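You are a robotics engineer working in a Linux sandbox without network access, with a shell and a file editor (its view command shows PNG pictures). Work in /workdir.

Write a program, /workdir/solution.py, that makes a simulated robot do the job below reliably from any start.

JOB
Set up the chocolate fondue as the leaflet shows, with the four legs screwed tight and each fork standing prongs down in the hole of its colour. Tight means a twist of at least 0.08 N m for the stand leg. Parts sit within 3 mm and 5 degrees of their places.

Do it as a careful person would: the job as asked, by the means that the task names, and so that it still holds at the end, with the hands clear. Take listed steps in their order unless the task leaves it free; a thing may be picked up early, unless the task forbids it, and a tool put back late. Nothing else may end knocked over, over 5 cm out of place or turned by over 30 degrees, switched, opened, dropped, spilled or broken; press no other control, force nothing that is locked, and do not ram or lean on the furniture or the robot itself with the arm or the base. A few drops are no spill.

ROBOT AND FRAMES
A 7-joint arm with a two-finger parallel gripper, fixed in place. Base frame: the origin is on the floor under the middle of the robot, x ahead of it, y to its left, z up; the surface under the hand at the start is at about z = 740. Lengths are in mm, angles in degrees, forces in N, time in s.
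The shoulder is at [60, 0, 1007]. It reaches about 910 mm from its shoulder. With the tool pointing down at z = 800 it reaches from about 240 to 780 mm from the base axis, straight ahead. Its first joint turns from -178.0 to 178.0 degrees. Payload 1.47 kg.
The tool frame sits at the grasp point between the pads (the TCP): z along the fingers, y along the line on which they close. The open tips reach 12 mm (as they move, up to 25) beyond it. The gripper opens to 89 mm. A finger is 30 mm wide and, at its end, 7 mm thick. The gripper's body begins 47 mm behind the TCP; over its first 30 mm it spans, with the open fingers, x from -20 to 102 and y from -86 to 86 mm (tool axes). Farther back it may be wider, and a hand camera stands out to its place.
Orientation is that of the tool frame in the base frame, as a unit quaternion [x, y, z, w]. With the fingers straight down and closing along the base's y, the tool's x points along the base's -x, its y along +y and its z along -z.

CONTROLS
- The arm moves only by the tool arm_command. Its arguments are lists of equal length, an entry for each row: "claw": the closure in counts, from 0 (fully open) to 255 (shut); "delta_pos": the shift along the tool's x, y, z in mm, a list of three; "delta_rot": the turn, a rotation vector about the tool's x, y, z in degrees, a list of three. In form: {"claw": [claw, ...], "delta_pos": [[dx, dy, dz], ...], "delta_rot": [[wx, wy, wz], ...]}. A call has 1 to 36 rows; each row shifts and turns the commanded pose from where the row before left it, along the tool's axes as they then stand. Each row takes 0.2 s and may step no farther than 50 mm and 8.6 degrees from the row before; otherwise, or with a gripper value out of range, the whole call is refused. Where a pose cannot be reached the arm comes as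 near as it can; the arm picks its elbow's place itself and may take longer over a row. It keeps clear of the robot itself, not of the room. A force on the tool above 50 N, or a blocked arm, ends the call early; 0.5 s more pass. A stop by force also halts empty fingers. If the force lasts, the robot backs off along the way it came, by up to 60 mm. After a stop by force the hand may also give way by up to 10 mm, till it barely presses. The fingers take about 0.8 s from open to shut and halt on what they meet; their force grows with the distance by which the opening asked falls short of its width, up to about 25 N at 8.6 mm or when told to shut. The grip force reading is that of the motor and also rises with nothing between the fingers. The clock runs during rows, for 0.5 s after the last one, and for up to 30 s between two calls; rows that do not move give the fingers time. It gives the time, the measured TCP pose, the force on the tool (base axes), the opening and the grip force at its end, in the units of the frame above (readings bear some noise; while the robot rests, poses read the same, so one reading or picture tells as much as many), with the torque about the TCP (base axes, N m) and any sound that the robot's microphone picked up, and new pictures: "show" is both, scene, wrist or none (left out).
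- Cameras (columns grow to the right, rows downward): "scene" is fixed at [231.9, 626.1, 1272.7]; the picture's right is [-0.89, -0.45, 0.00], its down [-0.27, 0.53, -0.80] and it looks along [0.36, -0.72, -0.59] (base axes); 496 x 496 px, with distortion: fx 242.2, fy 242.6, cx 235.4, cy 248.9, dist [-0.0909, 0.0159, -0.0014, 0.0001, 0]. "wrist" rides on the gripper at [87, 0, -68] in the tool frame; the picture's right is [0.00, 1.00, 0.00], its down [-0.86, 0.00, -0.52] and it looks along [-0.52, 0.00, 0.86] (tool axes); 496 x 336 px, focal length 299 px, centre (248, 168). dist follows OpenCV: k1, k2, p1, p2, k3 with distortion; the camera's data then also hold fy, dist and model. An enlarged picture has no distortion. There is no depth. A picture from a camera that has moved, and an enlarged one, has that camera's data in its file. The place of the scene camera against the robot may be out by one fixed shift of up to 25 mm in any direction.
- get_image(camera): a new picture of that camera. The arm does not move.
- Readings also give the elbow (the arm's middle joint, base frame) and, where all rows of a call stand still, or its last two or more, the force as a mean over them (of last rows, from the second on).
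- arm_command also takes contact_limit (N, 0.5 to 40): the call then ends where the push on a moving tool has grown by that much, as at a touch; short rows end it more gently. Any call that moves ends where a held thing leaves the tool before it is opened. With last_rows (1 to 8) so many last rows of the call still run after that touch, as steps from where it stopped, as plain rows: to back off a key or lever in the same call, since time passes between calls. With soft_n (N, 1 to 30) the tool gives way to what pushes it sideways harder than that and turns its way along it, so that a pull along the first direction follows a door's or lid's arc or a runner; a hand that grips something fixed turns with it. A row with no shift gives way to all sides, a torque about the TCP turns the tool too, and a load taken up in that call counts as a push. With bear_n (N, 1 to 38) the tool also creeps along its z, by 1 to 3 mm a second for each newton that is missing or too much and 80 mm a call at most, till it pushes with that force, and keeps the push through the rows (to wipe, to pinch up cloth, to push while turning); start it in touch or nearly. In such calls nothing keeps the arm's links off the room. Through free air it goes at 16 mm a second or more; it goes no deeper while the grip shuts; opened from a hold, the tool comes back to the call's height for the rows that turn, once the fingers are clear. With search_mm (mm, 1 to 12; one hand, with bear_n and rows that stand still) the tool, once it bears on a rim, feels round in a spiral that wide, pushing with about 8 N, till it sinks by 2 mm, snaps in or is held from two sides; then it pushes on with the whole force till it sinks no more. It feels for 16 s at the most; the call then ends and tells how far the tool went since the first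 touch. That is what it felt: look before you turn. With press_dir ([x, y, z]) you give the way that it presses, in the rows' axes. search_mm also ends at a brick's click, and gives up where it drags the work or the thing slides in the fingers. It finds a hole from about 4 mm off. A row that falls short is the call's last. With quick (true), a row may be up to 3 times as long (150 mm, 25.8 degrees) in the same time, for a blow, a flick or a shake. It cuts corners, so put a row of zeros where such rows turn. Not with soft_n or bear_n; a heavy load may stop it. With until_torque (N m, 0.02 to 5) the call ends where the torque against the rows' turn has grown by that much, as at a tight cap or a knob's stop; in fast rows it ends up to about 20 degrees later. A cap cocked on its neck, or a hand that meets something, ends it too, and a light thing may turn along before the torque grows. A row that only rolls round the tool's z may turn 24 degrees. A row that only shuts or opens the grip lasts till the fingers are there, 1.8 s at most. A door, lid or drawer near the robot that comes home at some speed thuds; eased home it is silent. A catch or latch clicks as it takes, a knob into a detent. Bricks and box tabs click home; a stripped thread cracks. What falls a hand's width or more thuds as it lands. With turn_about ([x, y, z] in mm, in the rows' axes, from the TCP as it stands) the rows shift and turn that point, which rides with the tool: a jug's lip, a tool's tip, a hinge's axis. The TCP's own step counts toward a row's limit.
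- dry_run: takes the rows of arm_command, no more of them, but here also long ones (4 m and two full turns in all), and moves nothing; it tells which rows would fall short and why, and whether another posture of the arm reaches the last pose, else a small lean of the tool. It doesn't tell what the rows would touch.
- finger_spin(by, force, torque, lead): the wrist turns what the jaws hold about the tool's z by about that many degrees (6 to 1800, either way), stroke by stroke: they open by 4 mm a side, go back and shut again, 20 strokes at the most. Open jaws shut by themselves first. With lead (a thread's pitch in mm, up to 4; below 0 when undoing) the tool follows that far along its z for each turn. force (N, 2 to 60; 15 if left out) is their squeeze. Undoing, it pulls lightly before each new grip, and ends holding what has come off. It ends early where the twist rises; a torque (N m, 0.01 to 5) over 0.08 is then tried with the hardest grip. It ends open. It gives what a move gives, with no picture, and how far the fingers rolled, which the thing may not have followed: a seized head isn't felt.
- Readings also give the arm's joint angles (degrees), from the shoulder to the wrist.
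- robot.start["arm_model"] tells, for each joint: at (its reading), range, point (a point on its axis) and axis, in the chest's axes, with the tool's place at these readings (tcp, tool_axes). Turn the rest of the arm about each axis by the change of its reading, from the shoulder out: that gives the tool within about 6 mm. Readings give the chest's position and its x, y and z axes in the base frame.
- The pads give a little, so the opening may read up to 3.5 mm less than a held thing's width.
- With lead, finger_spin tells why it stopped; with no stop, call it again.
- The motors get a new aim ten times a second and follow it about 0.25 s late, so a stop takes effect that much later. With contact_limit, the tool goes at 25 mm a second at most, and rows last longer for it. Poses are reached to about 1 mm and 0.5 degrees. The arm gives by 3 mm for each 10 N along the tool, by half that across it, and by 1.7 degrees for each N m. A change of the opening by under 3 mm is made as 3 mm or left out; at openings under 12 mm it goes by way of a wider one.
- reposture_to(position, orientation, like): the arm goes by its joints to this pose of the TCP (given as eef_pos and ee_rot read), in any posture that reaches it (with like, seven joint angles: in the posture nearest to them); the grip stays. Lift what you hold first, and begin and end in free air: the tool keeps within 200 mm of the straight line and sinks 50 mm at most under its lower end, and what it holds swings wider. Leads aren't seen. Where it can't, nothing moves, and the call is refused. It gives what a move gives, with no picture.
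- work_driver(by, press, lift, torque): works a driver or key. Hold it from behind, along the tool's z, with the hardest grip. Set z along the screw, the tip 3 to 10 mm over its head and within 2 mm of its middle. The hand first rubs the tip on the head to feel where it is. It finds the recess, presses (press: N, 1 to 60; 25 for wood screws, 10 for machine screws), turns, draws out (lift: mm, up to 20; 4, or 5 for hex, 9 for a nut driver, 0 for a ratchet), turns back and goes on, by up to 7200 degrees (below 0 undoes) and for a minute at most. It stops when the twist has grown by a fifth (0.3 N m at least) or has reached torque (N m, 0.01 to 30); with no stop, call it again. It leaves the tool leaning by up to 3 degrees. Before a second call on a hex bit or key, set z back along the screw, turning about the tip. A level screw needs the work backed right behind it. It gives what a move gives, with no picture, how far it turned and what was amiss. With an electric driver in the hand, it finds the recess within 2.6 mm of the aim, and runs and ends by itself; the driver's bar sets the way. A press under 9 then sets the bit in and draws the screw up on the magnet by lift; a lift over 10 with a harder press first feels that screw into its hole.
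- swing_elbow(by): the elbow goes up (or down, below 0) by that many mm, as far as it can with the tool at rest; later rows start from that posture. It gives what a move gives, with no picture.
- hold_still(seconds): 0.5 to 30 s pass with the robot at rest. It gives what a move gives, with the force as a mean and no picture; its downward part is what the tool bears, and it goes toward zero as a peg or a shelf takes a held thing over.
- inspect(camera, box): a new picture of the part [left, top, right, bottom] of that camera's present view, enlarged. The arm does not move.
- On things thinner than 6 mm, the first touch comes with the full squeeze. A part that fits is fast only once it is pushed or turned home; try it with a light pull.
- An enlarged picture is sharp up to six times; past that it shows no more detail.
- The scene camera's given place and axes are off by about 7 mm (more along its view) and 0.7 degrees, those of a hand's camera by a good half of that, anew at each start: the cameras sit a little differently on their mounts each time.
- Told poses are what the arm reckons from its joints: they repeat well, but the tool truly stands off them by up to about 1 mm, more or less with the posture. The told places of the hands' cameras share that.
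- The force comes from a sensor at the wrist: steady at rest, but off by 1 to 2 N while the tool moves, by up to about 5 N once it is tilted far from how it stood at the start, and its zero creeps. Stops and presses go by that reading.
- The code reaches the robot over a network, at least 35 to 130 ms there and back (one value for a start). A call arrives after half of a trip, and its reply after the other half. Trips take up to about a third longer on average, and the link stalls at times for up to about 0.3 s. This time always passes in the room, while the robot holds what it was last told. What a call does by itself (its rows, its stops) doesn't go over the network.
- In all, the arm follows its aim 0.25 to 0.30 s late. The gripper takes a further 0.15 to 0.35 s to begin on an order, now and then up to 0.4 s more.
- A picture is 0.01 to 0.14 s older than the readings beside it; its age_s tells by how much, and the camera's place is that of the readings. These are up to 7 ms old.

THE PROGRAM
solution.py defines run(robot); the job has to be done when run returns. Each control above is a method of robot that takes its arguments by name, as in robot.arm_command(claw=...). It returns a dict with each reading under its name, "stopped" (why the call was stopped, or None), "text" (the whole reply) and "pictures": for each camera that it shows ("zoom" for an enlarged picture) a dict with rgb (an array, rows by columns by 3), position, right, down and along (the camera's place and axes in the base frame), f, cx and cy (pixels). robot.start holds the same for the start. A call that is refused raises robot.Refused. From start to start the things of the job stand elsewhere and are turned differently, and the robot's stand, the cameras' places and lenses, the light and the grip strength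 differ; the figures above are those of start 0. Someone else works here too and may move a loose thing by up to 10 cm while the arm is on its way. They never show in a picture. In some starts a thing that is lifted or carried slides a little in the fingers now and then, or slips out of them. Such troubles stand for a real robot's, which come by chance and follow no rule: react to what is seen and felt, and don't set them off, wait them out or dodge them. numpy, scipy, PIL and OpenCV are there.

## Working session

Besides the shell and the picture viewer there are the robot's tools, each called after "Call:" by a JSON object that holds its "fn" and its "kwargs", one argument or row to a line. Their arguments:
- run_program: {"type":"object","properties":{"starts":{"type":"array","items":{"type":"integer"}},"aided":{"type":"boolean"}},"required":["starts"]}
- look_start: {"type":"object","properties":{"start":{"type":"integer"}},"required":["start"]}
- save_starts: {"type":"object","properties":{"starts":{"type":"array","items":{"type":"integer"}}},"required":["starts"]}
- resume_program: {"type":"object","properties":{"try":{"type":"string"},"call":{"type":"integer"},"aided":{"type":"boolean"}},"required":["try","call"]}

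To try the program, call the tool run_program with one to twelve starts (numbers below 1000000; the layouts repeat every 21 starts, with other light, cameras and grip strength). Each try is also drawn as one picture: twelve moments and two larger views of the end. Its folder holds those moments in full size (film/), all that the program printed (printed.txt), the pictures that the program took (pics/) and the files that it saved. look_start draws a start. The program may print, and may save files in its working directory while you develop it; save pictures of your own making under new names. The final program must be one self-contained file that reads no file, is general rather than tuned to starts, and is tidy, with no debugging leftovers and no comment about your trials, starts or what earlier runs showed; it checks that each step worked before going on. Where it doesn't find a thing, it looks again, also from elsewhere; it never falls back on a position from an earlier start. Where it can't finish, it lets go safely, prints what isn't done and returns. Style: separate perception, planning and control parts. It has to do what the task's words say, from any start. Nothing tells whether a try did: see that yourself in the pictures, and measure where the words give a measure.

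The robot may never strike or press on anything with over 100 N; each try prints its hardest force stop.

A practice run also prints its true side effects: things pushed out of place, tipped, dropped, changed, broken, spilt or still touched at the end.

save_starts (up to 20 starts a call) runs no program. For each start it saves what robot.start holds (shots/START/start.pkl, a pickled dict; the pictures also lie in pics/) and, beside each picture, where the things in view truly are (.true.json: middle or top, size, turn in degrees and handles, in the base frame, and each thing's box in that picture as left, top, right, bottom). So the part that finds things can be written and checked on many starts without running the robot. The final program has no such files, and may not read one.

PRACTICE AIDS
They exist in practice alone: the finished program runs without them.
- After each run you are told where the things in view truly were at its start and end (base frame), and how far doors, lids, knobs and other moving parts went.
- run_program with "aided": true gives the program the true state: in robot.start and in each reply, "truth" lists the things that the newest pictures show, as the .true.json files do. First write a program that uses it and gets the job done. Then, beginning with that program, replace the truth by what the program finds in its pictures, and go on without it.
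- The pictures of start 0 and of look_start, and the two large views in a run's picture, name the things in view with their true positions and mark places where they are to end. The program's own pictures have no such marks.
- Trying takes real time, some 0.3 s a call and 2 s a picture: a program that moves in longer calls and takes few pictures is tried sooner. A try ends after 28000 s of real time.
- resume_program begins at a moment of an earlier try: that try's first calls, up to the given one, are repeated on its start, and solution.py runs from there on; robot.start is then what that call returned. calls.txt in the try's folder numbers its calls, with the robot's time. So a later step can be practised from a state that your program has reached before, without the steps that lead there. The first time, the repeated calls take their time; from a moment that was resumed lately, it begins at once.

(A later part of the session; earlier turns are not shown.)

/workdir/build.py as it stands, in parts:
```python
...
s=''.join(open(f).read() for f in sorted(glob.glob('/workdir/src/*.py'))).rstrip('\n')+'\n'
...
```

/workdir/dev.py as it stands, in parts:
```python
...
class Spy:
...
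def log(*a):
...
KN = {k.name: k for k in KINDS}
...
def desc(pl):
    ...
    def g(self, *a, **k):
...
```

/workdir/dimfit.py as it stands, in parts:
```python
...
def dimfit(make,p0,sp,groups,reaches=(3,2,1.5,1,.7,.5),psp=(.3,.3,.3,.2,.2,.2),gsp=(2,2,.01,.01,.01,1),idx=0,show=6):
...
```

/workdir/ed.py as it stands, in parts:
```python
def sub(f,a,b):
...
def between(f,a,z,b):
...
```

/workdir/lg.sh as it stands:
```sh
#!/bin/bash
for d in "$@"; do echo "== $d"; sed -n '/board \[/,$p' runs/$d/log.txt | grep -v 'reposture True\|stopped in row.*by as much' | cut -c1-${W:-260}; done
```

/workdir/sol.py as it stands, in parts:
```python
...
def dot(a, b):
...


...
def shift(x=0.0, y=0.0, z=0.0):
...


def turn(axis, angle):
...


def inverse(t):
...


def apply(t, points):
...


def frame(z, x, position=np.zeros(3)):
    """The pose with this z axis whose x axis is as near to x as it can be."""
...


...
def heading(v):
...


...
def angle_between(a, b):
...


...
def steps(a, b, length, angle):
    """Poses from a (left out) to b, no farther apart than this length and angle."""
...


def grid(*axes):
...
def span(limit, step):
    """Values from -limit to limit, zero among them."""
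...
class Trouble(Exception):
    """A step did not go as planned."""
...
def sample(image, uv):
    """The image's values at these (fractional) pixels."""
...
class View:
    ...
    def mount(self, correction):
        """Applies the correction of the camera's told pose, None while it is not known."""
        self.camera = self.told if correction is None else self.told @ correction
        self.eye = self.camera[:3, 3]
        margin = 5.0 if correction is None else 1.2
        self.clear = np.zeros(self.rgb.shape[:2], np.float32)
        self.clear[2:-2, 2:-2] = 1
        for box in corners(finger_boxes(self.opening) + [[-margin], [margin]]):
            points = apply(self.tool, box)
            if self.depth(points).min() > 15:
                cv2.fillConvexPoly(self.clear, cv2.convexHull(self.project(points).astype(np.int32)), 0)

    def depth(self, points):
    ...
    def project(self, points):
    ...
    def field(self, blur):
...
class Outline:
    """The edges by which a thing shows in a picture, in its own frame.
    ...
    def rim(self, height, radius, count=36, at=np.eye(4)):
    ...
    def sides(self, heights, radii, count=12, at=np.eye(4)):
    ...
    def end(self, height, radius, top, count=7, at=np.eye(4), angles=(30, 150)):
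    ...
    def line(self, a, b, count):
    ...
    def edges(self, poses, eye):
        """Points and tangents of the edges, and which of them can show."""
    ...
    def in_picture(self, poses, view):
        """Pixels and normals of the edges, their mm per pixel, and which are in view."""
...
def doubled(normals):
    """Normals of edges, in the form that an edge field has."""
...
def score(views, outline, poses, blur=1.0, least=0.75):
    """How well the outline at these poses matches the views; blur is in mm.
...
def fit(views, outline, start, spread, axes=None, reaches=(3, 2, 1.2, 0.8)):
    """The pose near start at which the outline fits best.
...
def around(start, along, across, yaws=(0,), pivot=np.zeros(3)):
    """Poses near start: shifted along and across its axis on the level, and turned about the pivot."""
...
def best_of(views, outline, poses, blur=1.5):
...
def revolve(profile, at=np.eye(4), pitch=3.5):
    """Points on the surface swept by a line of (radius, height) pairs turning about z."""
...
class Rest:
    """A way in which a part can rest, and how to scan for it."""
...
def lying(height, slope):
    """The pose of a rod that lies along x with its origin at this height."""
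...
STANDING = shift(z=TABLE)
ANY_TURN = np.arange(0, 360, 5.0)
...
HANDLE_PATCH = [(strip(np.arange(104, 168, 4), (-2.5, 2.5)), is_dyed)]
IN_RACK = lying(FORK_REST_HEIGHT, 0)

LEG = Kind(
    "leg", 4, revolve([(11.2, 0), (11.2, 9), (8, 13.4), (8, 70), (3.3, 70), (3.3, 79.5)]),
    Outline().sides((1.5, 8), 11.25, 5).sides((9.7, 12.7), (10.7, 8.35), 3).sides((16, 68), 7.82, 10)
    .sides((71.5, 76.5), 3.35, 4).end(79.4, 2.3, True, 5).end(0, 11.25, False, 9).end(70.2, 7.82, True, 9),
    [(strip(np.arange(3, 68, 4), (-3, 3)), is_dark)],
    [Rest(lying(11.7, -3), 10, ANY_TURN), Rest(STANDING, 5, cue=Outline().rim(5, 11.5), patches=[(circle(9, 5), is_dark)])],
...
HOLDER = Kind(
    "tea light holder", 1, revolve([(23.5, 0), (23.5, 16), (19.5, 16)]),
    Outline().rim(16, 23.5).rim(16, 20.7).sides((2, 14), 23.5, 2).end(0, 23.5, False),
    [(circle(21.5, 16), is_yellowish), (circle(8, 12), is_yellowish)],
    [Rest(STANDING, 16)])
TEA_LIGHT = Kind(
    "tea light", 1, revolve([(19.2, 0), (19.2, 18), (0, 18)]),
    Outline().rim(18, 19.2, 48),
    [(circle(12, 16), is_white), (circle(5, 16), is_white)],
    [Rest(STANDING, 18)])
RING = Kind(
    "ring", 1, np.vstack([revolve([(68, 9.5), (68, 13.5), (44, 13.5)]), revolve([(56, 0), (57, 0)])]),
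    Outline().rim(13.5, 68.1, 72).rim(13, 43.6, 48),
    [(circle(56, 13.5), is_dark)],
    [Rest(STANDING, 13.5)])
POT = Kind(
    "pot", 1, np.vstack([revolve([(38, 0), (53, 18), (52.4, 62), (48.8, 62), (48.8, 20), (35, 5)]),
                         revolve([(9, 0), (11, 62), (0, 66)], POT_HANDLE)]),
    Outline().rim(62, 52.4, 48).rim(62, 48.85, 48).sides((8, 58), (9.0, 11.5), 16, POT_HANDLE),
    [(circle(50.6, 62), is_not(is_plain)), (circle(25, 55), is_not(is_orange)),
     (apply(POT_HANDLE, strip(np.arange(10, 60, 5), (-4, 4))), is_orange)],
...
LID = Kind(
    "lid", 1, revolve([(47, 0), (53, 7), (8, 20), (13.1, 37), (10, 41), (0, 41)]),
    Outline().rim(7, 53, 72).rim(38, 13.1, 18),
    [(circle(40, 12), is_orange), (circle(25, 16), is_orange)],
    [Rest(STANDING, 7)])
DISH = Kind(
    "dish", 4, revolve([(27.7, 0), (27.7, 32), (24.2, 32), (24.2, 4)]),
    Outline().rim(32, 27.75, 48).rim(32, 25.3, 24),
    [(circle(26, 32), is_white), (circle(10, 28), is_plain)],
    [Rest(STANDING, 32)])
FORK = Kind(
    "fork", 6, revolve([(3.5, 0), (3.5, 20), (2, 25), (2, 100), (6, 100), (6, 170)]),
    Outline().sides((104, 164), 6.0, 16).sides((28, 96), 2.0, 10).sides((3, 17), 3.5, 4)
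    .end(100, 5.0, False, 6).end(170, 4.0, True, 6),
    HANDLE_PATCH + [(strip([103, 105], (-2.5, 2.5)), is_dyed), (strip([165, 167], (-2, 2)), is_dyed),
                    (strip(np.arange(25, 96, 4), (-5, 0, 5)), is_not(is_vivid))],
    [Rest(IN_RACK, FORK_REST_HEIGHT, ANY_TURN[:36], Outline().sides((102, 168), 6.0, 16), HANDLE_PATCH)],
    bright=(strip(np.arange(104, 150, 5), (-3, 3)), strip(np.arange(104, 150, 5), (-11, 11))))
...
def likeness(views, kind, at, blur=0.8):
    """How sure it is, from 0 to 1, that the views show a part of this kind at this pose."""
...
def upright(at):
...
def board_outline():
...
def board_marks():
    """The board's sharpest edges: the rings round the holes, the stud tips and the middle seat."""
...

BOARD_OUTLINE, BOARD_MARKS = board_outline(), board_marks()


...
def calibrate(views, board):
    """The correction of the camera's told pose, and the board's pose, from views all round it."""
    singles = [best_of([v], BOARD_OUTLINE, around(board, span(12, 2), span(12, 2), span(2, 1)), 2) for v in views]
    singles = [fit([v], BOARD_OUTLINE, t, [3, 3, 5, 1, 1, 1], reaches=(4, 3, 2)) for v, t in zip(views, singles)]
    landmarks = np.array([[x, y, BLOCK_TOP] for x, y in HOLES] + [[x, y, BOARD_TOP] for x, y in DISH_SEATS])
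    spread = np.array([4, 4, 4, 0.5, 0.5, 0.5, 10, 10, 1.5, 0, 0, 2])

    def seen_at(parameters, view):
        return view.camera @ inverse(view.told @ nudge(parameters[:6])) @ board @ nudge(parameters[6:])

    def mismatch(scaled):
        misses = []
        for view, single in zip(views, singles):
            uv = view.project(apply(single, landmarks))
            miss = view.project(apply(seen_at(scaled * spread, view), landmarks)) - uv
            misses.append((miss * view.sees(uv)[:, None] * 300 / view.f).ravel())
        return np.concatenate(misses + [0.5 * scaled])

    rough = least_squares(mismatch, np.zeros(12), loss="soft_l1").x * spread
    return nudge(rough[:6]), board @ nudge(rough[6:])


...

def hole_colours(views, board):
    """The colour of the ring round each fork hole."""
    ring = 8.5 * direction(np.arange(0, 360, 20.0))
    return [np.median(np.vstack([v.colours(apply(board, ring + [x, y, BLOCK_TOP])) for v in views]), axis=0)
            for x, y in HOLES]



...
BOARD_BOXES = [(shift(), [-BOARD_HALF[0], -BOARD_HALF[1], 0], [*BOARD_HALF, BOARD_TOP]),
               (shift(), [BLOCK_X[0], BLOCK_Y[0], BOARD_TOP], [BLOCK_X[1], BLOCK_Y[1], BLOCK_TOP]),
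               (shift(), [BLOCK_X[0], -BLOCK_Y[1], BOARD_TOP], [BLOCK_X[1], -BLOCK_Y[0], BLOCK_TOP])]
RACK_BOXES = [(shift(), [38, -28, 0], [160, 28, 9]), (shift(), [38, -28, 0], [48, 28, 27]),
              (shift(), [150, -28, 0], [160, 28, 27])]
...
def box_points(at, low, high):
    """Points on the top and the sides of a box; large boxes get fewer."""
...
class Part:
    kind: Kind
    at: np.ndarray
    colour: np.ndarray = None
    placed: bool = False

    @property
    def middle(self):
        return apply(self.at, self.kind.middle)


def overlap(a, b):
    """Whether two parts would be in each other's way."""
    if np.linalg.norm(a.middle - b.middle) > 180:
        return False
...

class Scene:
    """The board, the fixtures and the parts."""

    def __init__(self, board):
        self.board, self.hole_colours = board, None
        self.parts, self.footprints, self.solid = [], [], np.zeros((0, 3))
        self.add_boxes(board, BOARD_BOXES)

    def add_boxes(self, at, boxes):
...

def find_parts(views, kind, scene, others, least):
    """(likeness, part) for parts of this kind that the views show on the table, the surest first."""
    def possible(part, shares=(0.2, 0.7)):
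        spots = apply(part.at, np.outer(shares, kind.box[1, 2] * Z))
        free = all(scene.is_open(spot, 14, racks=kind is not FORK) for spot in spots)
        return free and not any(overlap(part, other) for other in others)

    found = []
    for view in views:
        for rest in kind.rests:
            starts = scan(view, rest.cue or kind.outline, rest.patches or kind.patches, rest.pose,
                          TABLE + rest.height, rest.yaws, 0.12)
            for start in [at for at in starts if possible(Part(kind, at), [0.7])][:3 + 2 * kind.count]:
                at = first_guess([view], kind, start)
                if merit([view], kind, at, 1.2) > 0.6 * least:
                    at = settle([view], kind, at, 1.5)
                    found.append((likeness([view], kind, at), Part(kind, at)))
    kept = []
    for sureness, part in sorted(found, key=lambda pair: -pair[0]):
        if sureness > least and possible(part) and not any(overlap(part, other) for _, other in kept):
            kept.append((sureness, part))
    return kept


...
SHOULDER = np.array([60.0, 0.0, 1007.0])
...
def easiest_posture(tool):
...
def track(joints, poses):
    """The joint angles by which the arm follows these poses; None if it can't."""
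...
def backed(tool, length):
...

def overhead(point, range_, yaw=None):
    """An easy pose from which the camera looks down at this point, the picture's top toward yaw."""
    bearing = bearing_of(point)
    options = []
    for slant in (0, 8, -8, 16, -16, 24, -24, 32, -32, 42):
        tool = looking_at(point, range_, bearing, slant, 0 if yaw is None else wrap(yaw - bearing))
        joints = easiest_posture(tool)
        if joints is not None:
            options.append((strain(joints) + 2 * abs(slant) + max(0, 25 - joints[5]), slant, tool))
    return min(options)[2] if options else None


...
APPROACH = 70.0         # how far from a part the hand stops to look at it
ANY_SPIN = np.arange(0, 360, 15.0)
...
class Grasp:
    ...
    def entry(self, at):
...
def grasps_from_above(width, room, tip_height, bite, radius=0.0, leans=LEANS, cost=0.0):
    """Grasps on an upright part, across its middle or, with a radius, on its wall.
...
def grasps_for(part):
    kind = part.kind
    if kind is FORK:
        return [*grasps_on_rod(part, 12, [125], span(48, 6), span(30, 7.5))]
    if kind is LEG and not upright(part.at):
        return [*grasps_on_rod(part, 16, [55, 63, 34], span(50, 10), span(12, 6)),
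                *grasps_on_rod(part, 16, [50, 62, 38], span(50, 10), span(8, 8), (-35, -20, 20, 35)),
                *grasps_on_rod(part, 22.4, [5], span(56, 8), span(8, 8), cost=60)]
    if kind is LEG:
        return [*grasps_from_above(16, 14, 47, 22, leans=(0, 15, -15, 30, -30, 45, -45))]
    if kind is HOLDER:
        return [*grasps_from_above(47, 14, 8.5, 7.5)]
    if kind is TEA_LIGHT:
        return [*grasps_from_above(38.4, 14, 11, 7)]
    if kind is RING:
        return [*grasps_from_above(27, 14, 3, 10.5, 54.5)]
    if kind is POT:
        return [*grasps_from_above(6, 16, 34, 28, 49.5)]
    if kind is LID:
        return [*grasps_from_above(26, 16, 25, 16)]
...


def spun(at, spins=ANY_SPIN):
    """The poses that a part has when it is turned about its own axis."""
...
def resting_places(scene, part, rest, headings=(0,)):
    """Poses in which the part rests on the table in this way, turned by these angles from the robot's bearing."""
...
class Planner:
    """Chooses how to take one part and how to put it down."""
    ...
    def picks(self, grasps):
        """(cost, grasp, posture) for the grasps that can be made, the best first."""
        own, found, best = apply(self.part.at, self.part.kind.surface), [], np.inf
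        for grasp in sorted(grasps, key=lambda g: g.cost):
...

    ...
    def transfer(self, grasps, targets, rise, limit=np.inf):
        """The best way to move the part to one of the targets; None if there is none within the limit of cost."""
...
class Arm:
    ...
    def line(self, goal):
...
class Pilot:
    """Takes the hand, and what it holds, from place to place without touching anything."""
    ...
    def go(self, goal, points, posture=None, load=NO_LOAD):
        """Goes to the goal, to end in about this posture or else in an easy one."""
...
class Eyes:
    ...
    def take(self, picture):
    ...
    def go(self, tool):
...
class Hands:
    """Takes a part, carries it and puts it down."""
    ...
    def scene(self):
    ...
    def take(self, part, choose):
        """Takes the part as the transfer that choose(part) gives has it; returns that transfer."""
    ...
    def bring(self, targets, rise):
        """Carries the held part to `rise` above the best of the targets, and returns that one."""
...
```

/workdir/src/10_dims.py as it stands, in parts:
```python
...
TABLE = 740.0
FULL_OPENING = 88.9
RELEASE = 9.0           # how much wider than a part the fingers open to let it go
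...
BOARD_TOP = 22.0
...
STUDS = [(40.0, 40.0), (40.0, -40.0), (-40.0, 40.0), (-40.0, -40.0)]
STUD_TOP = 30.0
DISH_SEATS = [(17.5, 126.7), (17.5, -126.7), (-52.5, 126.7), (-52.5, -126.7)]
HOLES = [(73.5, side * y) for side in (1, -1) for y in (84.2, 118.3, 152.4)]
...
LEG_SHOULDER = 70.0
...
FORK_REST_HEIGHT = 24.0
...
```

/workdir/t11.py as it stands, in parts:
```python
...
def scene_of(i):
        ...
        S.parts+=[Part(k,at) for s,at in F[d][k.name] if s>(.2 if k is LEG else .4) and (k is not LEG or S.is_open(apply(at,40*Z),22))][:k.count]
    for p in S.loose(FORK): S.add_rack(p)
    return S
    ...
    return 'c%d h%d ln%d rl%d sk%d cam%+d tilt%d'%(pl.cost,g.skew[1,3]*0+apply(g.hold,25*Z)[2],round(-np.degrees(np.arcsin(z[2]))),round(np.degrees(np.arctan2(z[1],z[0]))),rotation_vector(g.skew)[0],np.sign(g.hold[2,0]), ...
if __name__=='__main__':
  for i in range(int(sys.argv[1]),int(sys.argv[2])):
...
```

View /workdir/v/a.png

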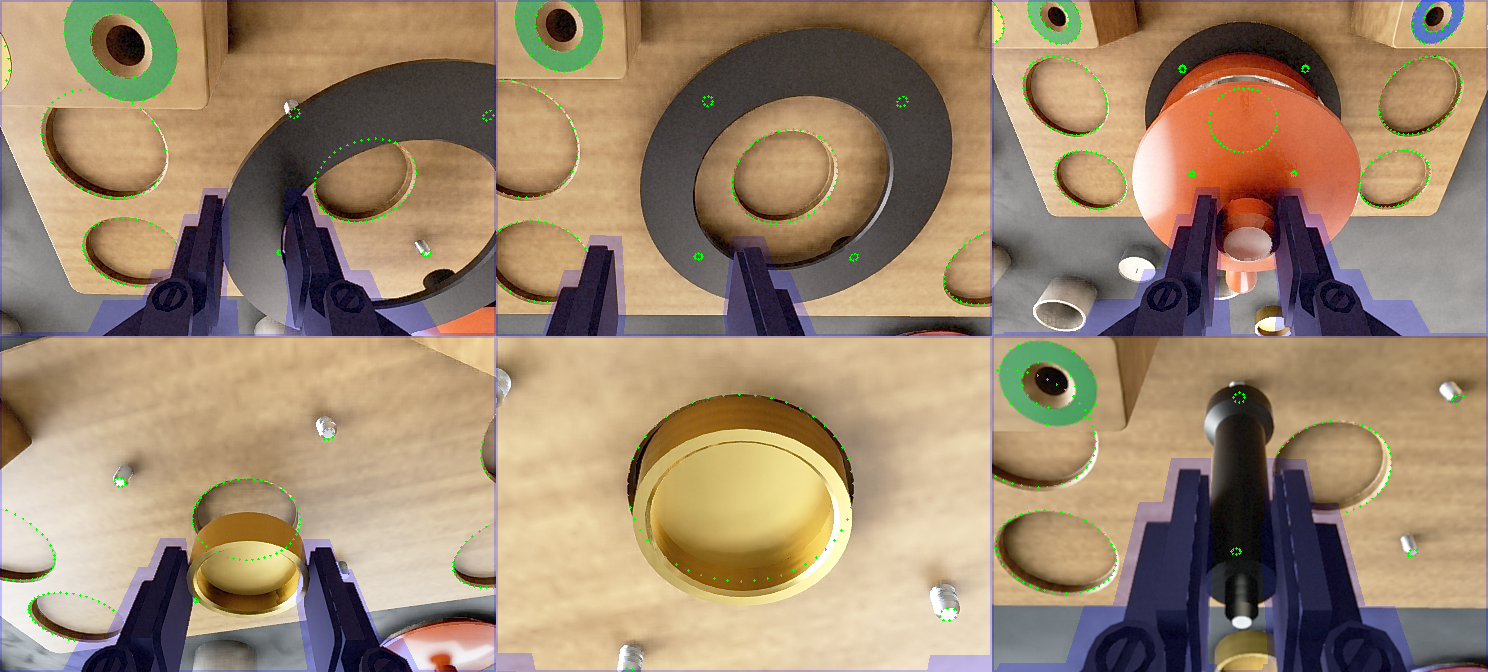

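```bash
cd /workdir
python3 - <<'EOF'
from ed import *
sub('22_parts.py',"Outline().rim(16, 23.5).rim(16, 20.7).sides((2, 14), 23.5, 2).end(0, 23.5, False)","Outline().rim(15.6, 23.47).rim(15.6, 20.7).sides((2, 14), 23.5, 2).end(0, 23.3, False)")
sub('22_parts.py',"revolve([(23.5, 0), (23.5, 16), (19.5, 16)])","revolve([(23.5, 0), (23.5, 15.6), (19.5, 15.6)])")
sub('22_parts.py',"Outline().rim(13.5, 68.1, 72).rim(13, 43.6, 48)","Outline().rim(13.7, 68.2, 72).rim(12.9, 43.25, 48)")
sub('22_parts.py',"    Outline().rim(62, 52.4, 48).rim(62, 48.85, 48).sides(","    Outline().rim(61.2, 52.35, 48).rim(61.2, 48.85, 48).sides(")
sub('22_parts.py',"Outline().rim(7, 53, 72).rim(38, 13.1, 18)","Outline().rim(7.4, 53.35, 72).rim(40.1, 9.05, 18).end(28, 13.1, False, 9, angles=(0, 180))")
sub('22_parts.py',"revolve([(47, 0), (53, 7), (8, 20), (13.1, 37), (10, 41), (0, 41)])","revolve([(47, 0), (53.3, 7), (53.3, 9), (8, 20), (13.1, 28), (13.1, 36), (9, 40), (0, 40)])")
sub('22_parts.py',"""Outline().sides((104, 164), 6.0, 16).sides((28, 96), 2.0, 10).sides((3, 17), 3.5, 4)
    .end(100, 5.0, False, 6).end(170, 4.0, True, 6),""","""Outline().sides((105, 160), 6.0, 16).sides((28, 96), 1.6, 10).sides((3, 17), 3.3, 4)
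    .end(99.7, 4.6, False, 7).end(169.3, 3.6, True, 7).sides((163, 168), (5.7, 4.0), 3),""")
sub('22_parts.py',"[Rest(IN_RACK, FORK_REST_HEIGHT, ANY_TURN[:36], Outline().sides((102, 168), 6.0, 16), HANDLE_PATCH)]","[Rest(IN_RACK, FORK_REST_HEIGHT, ANY_TURN[:36], HANDLE_CUE, HANDLE_PATCH),\n     Rest(lying(1, 2.2), 6, ANY_TURN[:36], HANDLE_CUE, HANDLE_PATCH)]")
sub('22_parts.py',"IN_RACK = lying","HANDLE_CUE = Outline().sides((102, 168), 6.0, 16)\nIN_RACK = lying")
sub('10_dims.py',"DISH_SEATS = [(17.5, 126.7), (17.5, -126.7),","DISH_SEATS = [(17.7, 126.7), (17.7, -126.7),")
sub('20_vision.py',"""            points = apply(self.tool, box)
            if self.depth(points).min() > 15:
                cv2.fillConvexPoly(self.clear, cv2.convexHull(self.project(points).astype(np.int32)), 0)
""","""            self.hide(apply(self.tool, box))

    def hide(self, points):
        \"\"\"Leaves out of all matching what lies behind a convex thing with these points.\"\"\"
        points = points[self.depth(points) > 15]
        if len(points) > 3:
            cv2.fillConvexPoly(self.clear, cv2.convexHull(self.project(points).astype(np.int32)), 0)
""")
between('25_board.py','class Scene:','def find_parts','''def footprint(at, boxes):
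    """What a fixed thing covers of the table: that is its first box."""
    return inverse(at), np.array(boxes[0][1:])[:, :2]


class Scene:
    """The board, the fixtures and the parts."""

    BOARD_POINTS = np.vstack([box_points(*box) for box in BOARD_BOXES])

    def __init__(self, board):
        self.board, self.hole_colours = board, None
        self.parts, self.footprints, self.racks, self.solid = [], [], [], np.zeros((0, 3))

    def add_boxes(self, at, boxes):
        self.solid = np.vstack([self.solid] + [box_points(at @ t, low, high) for t, low, high in boxes])
        (self.racks if boxes is RACK_BOXES else self.footprints).append(footprint(at, boxes))

    def add(self, part):
        self.parts.append(part)
        if part.kind is FORK and abs(part.middle[2] - TABLE - FORK_REST_HEIGHT) < 3:
            self.add_boxes(shift(*part.at[:2, 3], TABLE) @ turn(Z, heading(part.at[:3, 2])), RACK_BOXES)

    def move_board(self, board):
        for part in self.parts:
            if part.placed:
                part.at = board @ inverse(self.board) @ part.at
        self.board = board

    def is_open(self, point, margin, racks=True):
        """Whether this point lies over the bare table, this far from its edge and all fixed things."""
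        for back, (low, high) in [footprint(self.board, BOARD_BOXES)] + self.footprints + self.racks * racks:
            local = apply(back, point)[:2]
            if np.all((local > low - margin) & (local < high + margin)):
                return False
        return True

    def obstacles(self, without=None):
        return np.vstack([self.solid, apply(self.board, self.BOARD_POINTS)]
                         + [p.points for p in self.parts if p is not without])

    def lacks(self, kind):
        return kind.count - sum(p.kind is kind for p in self.parts)

    def loose(self, kind):
        return [p for p in self.parts if p.kind is kind and not p.placed]


''')
sub('25_board.py','''        return apply(self.at, self.kind.middle)
''','''        return apply(self.at, self.kind.middle)

    @property
    def points(self):
        return apply(self.at, self.kind.surface)
''')
sub('25_board.py',"""    placed: bool = False
""","""    placed: bool = False
    moves: int = 0          # how often it was put down on the table to be taken anew
""")
sub('25_board.py',"""def hole_colours(""","""def track_board(view, board):
    \"\"\"The board's pose as a view from near by shows it; None if it is not there any more.\"\"\"
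    if BOARD_SIGNS.in_picture(board, view)[3].sum() < 50:
        return board
    near = best_of([view], BOARD_SIGNS, around(board, span(5, 1), span(5, 1), span(1.5, 0.5)), 1.0)
    if score([view], BOARD_SIGNS, near, 1.0, least=0) < score([view], BOARD_SIGNS, board, 1.0, least=0) + 0.08:
        near = board
    near = fit([view], BOARD_SIGNS, near, [0.3, 0.3, 0, 0, 0, 0.03], reaches=(1.5, 1.0))
    return near if score([view], BOARD_SIGNS, near, 1.0, least=0) > 0.2 else None


def hole_colours(""")
sub('25_board.py',"""BOARD_OUTLINE, BOARD_MARKS = board_outline(), board_marks()
""","""def board_signs():
    \"\"\"The marks, and the dish seats: some of these show wherever a part is put on the board.\"\"\"
    outline = board_marks()
    for x, y in DISH_SEATS:
        outline.rim(BOARD_TOP - 0.3, 28.6, 48, shift(x, y))
    return outline


BOARD_OUTLINE, BOARD_MARKS, BOARD_SIGNS = board_outline(), board_marks(), board_signs()
""")
sub('25_board.py',"""            for x, y in HOLES]


""","""            for x, y in HOLES]


def tint(rgb):
    \"\"\"A colour's hue as a unit vector, which shrinks to nothing for white: the same in any light.\"\"\"
    red, green, blue = np.sqrt(rgb / max(np.max(rgb), 1))
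    chroma = np.array([red - (green + blue) / 2, 0.866 * (green - blue)])
    return chroma / max(np.linalg.norm(chroma), 0.15)


def fork_for(hole, forks, colours):
    \"\"\"Which of the forks belongs in this hole, given the colours of all holes; None if none does.\"\"\"
    unlike = np.array([[np.linalg.norm(tint(fork.colour) - tint(colour)) for colour in colours] for fork in forks])
    pairs = zip(*linear_sum_assignment(unlike.reshape(-1, len(colours)) ** 2))
    return next((forks[i] for i, j in pairs if j == hole and unlike[i, j] < 0.8), None)

""")
sub('25_board.py',"""                    found.append((likeness([view], kind, at), Part(kind, at)))""","""                    found.append((likeness([view], kind, at), Part(kind, at, colour_of(view, kind, at))))""")
sub('25_board.py',"""        free = all(scene.is_open(spot, 14, racks=kind is not FORK) for spot in spots)""","""        free = all(scene.is_open(spot, 14, racks=spot[2] < TABLE + FORK_REST_HEIGHT - 3 or kind is not FORK) for spot in spots)""")
open('src/22_parts.py','a').write('''

def colour_of(view, kind, at):
    colours = view.colours(apply(at, kind.patches[0][0]))
    return np.median(colours, axis=0) if len(colours) else np.zeros(3)


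def socket_outline():
    """The four sockets under the ring, as far as they show from a low angle."""
    outline = Outline()
    for x, y in STUDS:
        outline.sides((0.7, 8), 7.5, 6, shift(x, y)).end(0, 7.5, False, 13, shift(x, y), (10, 170))
    return outline


SOCKETS = socket_outline()


def ring_turn(views, at):
    """The ring's pose with its sockets where the views show them, and how sure that is."""
    def match(poses, blur):
        total = count = 0
        for view in views:
            uv, normals, scale, seen = SOCKETS.in_picture(poses, view)
            points = SOCKETS.edges(poses, view.eye)[0]
            radii = [np.linalg.norm((points + (view.eye - points) * ((at[2, 3] + height - points[..., 2:])
                                                                     / (view.eye[2] - points[..., 2:])))[..., :2] - at[:2, 3], axis=-1)
                     for height in (9, 13.5)]
            seen = seen & ((np.minimum(*radii) > 69) | (np.maximum(*radii) < 42.5))
            values = sample(view.field(blur / np.median(scale)), uv)
            total, count = total + np.sum(dot(values, doubled(normals)) * seen, -1), count + seen.sum(-1)
        return total / np.maximum(count, 20 * len(views))

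    poses = at @ turn(Z, np.arange(0, 90, 0.5))
    poses = poses[np.argmax(match(poses, 1.0))] @ turn(Z, span(1.5, 0.1))
    matches = match(poses, 0.5)
    return poses[np.argmax(matches)], matches.max()


def in_hand(view, kind, at, level):
    """The pose of a held part that was thought to be at this one, and how sure that is.

    level has the axes that were the room's when the part was taken. It may have slid or swung
    between the pads since; if it has not, it is known to have kept its height and tilt in these.
    """
    x, z, swing = grid(span(12, 1.5), span(12, 1.5), span(12, 2))
    pads = view.tool @ shift(z=15)
    poses = pads @ shift(x, 0, z) @ turn(Y, swing) @ inverse(pads) @ at
    moved = np.hypot(x, z) + np.abs(swing)
    free = poses[np.argmax(score([view], kind.outline, poses, 1.2, least=0.3) * (1 - 0.012 * moved))]
    free = fit([view], kind.outline, free, [1, 1, 1, 0.5, 0.5, 0.5], reaches=(2, 1.5, 1, 0.7))
    change = inverse(level) @ free @ inverse(at) @ level
    if abs(change[2, 3]) < 2 and angle_between(change[:3, 2], Z) < 2:
        flat = level @ shift(*change[:2, 3]) @ inverse(level) @ at
        free = fit([view], kind.outline, flat, [1, 1, 0, 0, 0, 0.5 * (not upright(inverse(level) @ at))], level, (1.5, 1, 0.7))
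    return free, float(score([view], kind.outline, free, 0.8, least=0.15))


def on_seat(view, kind, at):
    """The pose of a part that was put down at this one, which it may have missed or lean from."""
    if kind is FORK:
        x, y, z = grid(span(6, 0.5), span(6, 0.5), span(6, 2))
        poses = at @ shift(z=z) @ turn(X, x) @ turn(Y, y)
    else:
        poses = shift(*grid(span(4, 1), span(4, 1), span(6, 2))) @ at
    best = best_of([view], kind.outline, poses, 1.0)
    return fit([view], kind.outline, best, [0.2, 0.2, 1, 1, 1, 0] if kind is FORK else [1, 1, 1, 1, 1, kind is POT], reaches=(2, 1.2, 0.8))
''')
sub('35_plan.py','''def overhead(point, range_, yaw=None):
    """An easy pose from which the camera looks down at this point, the picture's top toward yaw."""''','''def overhead(point, range_, yaw=None, least_slant=0):
    """An easy pose from which the camera looks down at this point, the picture's top toward yaw."""''')
sub('35_plan.py',"        if joints is not None:\n            options.append((strain","        if joints is not None and abs(slant) >= least_slant:\n            options.append((strain")
sub('37_grasp.py',"grasps_from_above(38.4, 14, 11, 7)","grasps_from_above(38.4, 14, 11.5, 6.5)")
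sub('37_grasp.py',"grasps_from_above(47, 14, 8.5, 7.5)","grasps_from_above(47, 14, 8, 7.6)")
sub('37_grasp.py',"grasps_from_above(6, 16, 34, 28, 49.5)","grasps_from_above(8, 16, 34, 28, 49.5)")
sub('37_grasp.py',"own, found, best = apply(self.part.at, self.part.kind.surface), [], np.inf","own, found, best = self.part.points, [], np.inf")
EOF
cat > src/38_seats.py <<'EOF'


# ======================================================================================
# Planning: where the parts go
# ======================================================================================


@dataclass
class Seat:
    """The place of one part, in the board's frame."""

    name: str
    kind: Kind
    at: np.ndarray
    depth: float            # how far above the seat the part may first touch something
    drop: float = 0.0       # how far above the seat it is let go
    spins: tuple = tuple(ANY_SPIN)
    on: Kind = None         # a part on which it is to be centred
    hole: int = None

    @property
    def rise(self):
        """How far above the place of letting go the part is brought."""
        return self.depth - self.drop + 14

    def place(self, scene):
        at = scene.board @ self.at
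        bases = [part for part in scene.parts if part.kind is self.on and part.placed]
        return shift(*(bases[0].at - at)[:2, 3]) @ at if bases else at

    def targets(self, scene):
        return spun(shift(z=self.drop) @ self.place(scene), self.spins)


def side(y):
    return "left" if y > 0 else "right"


def corner(x, y):
    return ("back " if x > 0 else "front ") + side(y)


RING_HEIGHT = BOARD_TOP + LEG_SHOULDER
POT_HEIGHT = RING_HEIGHT - 1
SEATS = (
    [Seat(f"{corner(x, y)} leg", LEG, shift(x, y, BOARD_TOP), STUD_TOP - BOARD_TOP, 6.0) for x, y in STUDS]
    + [Seat("tea light holder", HOLDER, shift(z=16), 6.0),
       Seat("tea light", TEA_LIGHT, shift(z=18.5), 13.5, 3.2, on=HOLDER),
       Seat("ring", RING, shift(z=RING_HEIGHT), 9.5, spins=(0, 90, 180, 270)),
       Seat("pot", POT, shift(z=POT_HEIGHT), 15.0, spins=(180,)),
       Seat("lid", LID, shift(z=POT_HEIGHT + 54.5), 7.0, on=POT)]
    + [Seat(f"{corner(x, y)} dish", DISH, shift(x, y, 15), 7.0) for x, y in DISH_SEATS]
    + [Seat(f"{('inner', 'middle', 'outer')[i % 3]} {side(HOLES[i][1])} fork", FORK, shift(*HOLES[i], 24.5), 59.5, hole=i)
       for i in (0, 3, 4, 5, 1, 2)])
TABLE_RISE = 15.0


def easy_places(scene, part):
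    """Poses on the table from which the part is easy to take."""
    if part.kind in (LEG, FORK) and not (part.kind is LEG and upright(part.at)):
        rest = part.kind.rests[part.kind is FORK].pose
        return [at for place in resting_places(scene, part, rest, (180, 130, 230))[:6] for at in spun(place, (0, 15, -15))]
    return [at for place in resting_places(scene, part, STANDING)[:3] for at in spun(place, ANY_SPIN[::2])]


def plan_move(scene, part, seat):
    """The next transfer that brings the part nearer to its seat, and whether it ends there.

    A leg that lies is first stood up, to be taken along its axis. A part that can be taken only
    awkwardly, or not so that it goes into its seat, is first put down within easy reach.
    """
    planner, grasps = Planner(scene, part), grasps_for(part)
    ends = part.kind is not LEG or upright(part.at)
    if ends:
        direct = [grasp for grasp in grasps if part.kind is not LEG or grasp.cost == 0]
        onward = (direct, seat.targets(scene), seat.rise)
    else:
        places = resting_places(scene, part, STANDING)[:3]
        onward = (grasps, [at for place in places for at in spun(place, ANY_SPIN[::2])], TABLE_RISE)
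    plan = planner.transfer(*onward, limit=130 + 100 * part.moves)
    if plan:
        return plan, ends
    plan = planner.transfer(grasps, easy_places(scene, part), TABLE_RISE)
    if plan:
        return plan, False
    plan = planner.transfer(*onward)
    if plan:
        return plan, ends
    raise Trouble(f"the {part.kind.name} can't be reached")
EOF
cat > ksim.py <<'EOF'
# kinematic dry run of the whole job on surveyed layouts
from t11 import *
import sol, traceback
class FakeArm(Arm):
    def __init__(s):
        s.tool=Pilot.HOME; s.joints=easiest_posture(s.tool); s.opening=FULL_OPENING; s.n=0; s.rep=0; s.stopped=None
    def rows(s,poses,**o):
        p=track(s.joints,steps(s.tool,poses[0],20,7)+poses[1:])
        if p is None: raise Trouble('untrackable')
        s.tool=poses[-1]; s.joints=p[-1]; s.n+=len(poses); return True
    def grip(s,o): s.opening=o
    def reposture(s,t,like): s.tool=t; s.joints=like; s.rep+=1; return True
class FakeEyes:
    def locate(s,p,l): return True
def dry(i,kinds=None,verbose=False):
    S=scene_of(i); arm=FakeArm(); pilot=Pilot(arm); eyes=FakeEyes(); eyes.scene=S; line=''; t0=time.process_time()
    order=[0,4,2,3,5,1]; forks=sorted(S.loose(FORK),key=lambda p:apply(inverse(S.board),p.middle)[1])
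    for seat in SEATS:
        c=S.loose(seat.kind)
        if seat.kind is FORK: c=[f for f,h in zip(forks,order) if h==seat.hole]
        if not c:
            S.parts.append(Part(seat.kind,seat.targets(S)[0],placed=True)); line+=' ?'; continue
        part=min(c,key=lambda p:np.linalg.norm(p.middle-SHOULDER)); line+=' '+(seat.kind.name[-3:] if seat.kind is not FORK else 'F%d'%seat.hole)
        try:
            while kinds is None or seat.kind in kinds:
                plan,ends=plan_move(S,part,seat); g=plan.grasp; line+=':%d'%plan.cost+'w'*(seat.kind is DISH and g.width<20)
                if verbose: print(seat.name,desc(plan,part),plan.posture.round())
                arm.grip(g.opening); pilot.go(backed(g.entry(part.at),APPROACH),S.obstacles(),plan.posture); arm.line(g.entry(part.at)); arm.grip(g.width)
                h=Hands(arm,pilot,eyes); h.part,h.grasp=part,g; r=arm.rep
                t=h.bring([plan.target],seat.rise if ends else TABLE_RISE); line+='R'*(arm.rep>r); arm.line(t@g.hold)
                if verbose: print('   ',arm.joints.round(),apply(inverse(S.board),arm.tool[:3,3]),S.board[:3,:3].T@arm.tool[:3,2])
                arm.grip(g.width+RELEASE); arm.line(backed(arm.tool,APPROACH)); part.at=t
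                if ends: break
                part.moves+=not (part.kind is LEG and upright(t))
                if not upright(t): part.at=shift(*t[:2,3])@turn(Z,heading(t[:3,2]))@part.kind.rests[part.kind is FORK].pose
                if part.moves>3: raise Trouble('loop')
        except Trouble as e:
            line+='[%s]'%str(e)[-18:].upper(); arm.__init__()
            if verbose: traceback.print_exc()
        part.at=seat.targets(S)[0]@shift(z=-seat.drop); part.placed=True
    print(i,line,'rep',arm.rep,'rows',arm.n,'cpu %d'%(time.process_time()-t0),flush=True)
if __name__=='__main__':
    ks=[KN[k] for k in os.environ['K'].split(',')] if 'K' in os.environ else None
    for i in map(int,sys.argv[1:]): dry(i,ks,'V' in os.environ)
EOF
cat > par.sh <<'EOF'
#!/bin/bash
export OMP_NUM_THREADS=1 OPENBLAS_NUM_THREADS=1
python3 ksim.py 0 2 4 6 8 10 12 14 16 18 > /tmp/a.txt 2>&1 & python3 ksim.py 1 3 5 7 9 11 13 15 17 19 > /tmp/b.txt 2>&1; wait; cat /tmp/a.txt /tmp/b.txt | sort -n
EOF
chmod +x par.sh; sed -i "s/    for p in S.loose(FORK): S.add_rack(p)/    for p in S.loose(FORK): S.parts.remove(p); S.add(p)/" t11.py; python3 build.py; K="tea light holder,tea light,ring,pot,lid,dish,fork" timeout 570 ./par.sh
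```

```text
(no output)
```

```bash
cd /workdir; pkill -f ksim; ls; wc -l src/*.py; cat /tmp/a.txt /tmp/b.txt
```

```text
build.py
cal.pkl
cal0.py
cal007.npy
cal7.pkl
dev.py
dimfit.py
e1.py
e2.py
e3.py
ed.py
f0.bak
found0.pkl
found1.pkl
found10.pkl
gv.py
kin.py
kin0.py
ksim.py
lay.py
lg.sh
lib0.py
meas.py
mont.py
mos.py
off.py
par.sh
pics
runs
sheet.py
shots
sol.py
solution.py
src
start0
sv.py
t1.py
t10.py
t11.py
t12.py
t13.py
t14.py
t15.py
t16.py
t2.py
t3.py
t4.py
t5.py
t6.py
t7.py
t8.py
t9.py
v
  131 src/00_base.py
   58 src/10_dims.py
  289 src/20_vision.py
  277 src/22_parts.py
  264 src/25_board.py
  100 src/30_kin.py
  123 src/35_plan.py
  205 src/37_grasp.py
   89 src/38_seats.py
  120 src/40_arm.py
  108 src/45_eyes.py
   75 src/50_hands.py
 1839 total
0  leg leg leg leg der:30 ght:37 ing:8 pot:22 lid:15 ish:22w ish:20w ish:4 ? F0:71 F3:75 F4:77 F5:90 ? F2:75 rep 4 rows 894 cpu 64
2  leg leg leg leg der:34 ght:34 ing:9 pot:23 lid:2 ish:21w ish:21w ish:7 ? F0:70 F3:84 F4:71 F5:84 F1:88 F2:76 rep 3 rows 979 cpu 59
4  leg leg leg leg der:35 ght:35 ing:4 pot:30 lid:3 ish:26w ish:22w ish:5 ? F0:63 F3:80 F4:70[RE IS NO CLEAR WAY] F5:85 F1:92 F2:71 rep 1 rows 244 cpu 77
6  leg leg leg leg der:29 ? ing:3 pot:34 lid:8 ish:25w ish:20w ish:4 ish:5 F0:67 F3:75 F4:69 F5:75 F1:77 F2:71 rep 6 rows 1010 cpu 76
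8  leg leg leg leg der:32 ght:36 ing:4 pot:23 lid:4 ish:22w ish:22w ish:6 ish:5 F0:74 F3:86 F4:76 F5:97 F1:120 F2:73 rep 2 rows 1036 cpu 72
10  leg leg leg leg der:31 ght:43 ing:3 pot:20 lid:14 ish:28w ish:22w ish:6 ish:6 F0:65 F3:77 F4:75 F5:76 F1:91 F2:72[RE IS NO CLEAR WAY] rep 0 rows 0 cpu 65
12  leg leg leg leg der:30 ght:34 ing:9 pot:22 lid:11 ish:20w ish:20w ish:8 ? F0:68 F3:70 F4:72 F5:73 F1:78 F2:74 rep 1 rows 950 cpu 57
14  leg leg leg leg der:29 ght:34 ing:3 pot:22 lid:2 ish:25w ish:21w ish:6 ish:4 F0:68 F3:80 F4:72 F5:86 F1:88 F2:75 rep 4 rows 1040 cpu 57
1  leg leg leg leg der:57 ght:39 ing:3 pot:32[RE IS NO CLEAR WAY] lid:3 ish:20w ish:21w ish:6 ish:7 F0:90 F3:69 F4:70 F5:78 F1:70 F2:68 rep 3 rows 816 cpu 85
3  leg leg leg leg der:34 ght:40 ing:10 pot:13 lid:9 ish:21w ish:22w ish:84 ? F0:73 F3:90 F4:75 F5:90 F1:126 F2:75 rep 7 rows 1010 cpu 59
5  leg leg leg leg der:32 ght:35 ing:5 pot:22 lid:5 ish:22w ish:21w ish:5 ish:3 F0:71 F3:79 F4:69 F5:87 F1:94 F2:75 rep 2 rows 1049 cpu 75
7  leg leg leg leg der:31 ght:39 ing:7 pot:16 lid:4 ish:20w ish:19w ish:6 ish:18 F0:69 F3:88 F4:73 F5:98 F1:128 F2:81 rep 2 rows 1047 cpu 73
9  leg leg leg leg der:29 ght:47 ing:2 pot:25[RE IS NO CLEAR WAY] lid:4 ish:22w ish:21w ish:3 ish:6 F0:69 F3:80 F4:73 F5:87 F1:89 F2:74 rep 3 rows 837 cpu 80
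11  leg leg leg leg der:29 ght:41 ing:3 pot:20 lid:15 ish:23w ish:21w ish:6 ish:3 F0:70 F3:87 F4:74 F5:100 F1:134 F2:74 rep 3 rows 1048 cpu 57
13  leg leg leg leg der:32 ght:34 ing:7 pot:23 lid:3 ish:21w ish:22w ish:5 ? F0:75 F3:75 F4:73 F5:81 F1:78 F2:74 rep 2 rows 946 cpu 57
15  leg leg leg leg der:30 ght:39 ing:8 pot:23 lid:7 ish:21w ish:21w ish:5 ish:6 F0:79 F3:90 F4:74 F5:93 F1:118 F2:75 rep 7 rows 1056 cpu 53
```

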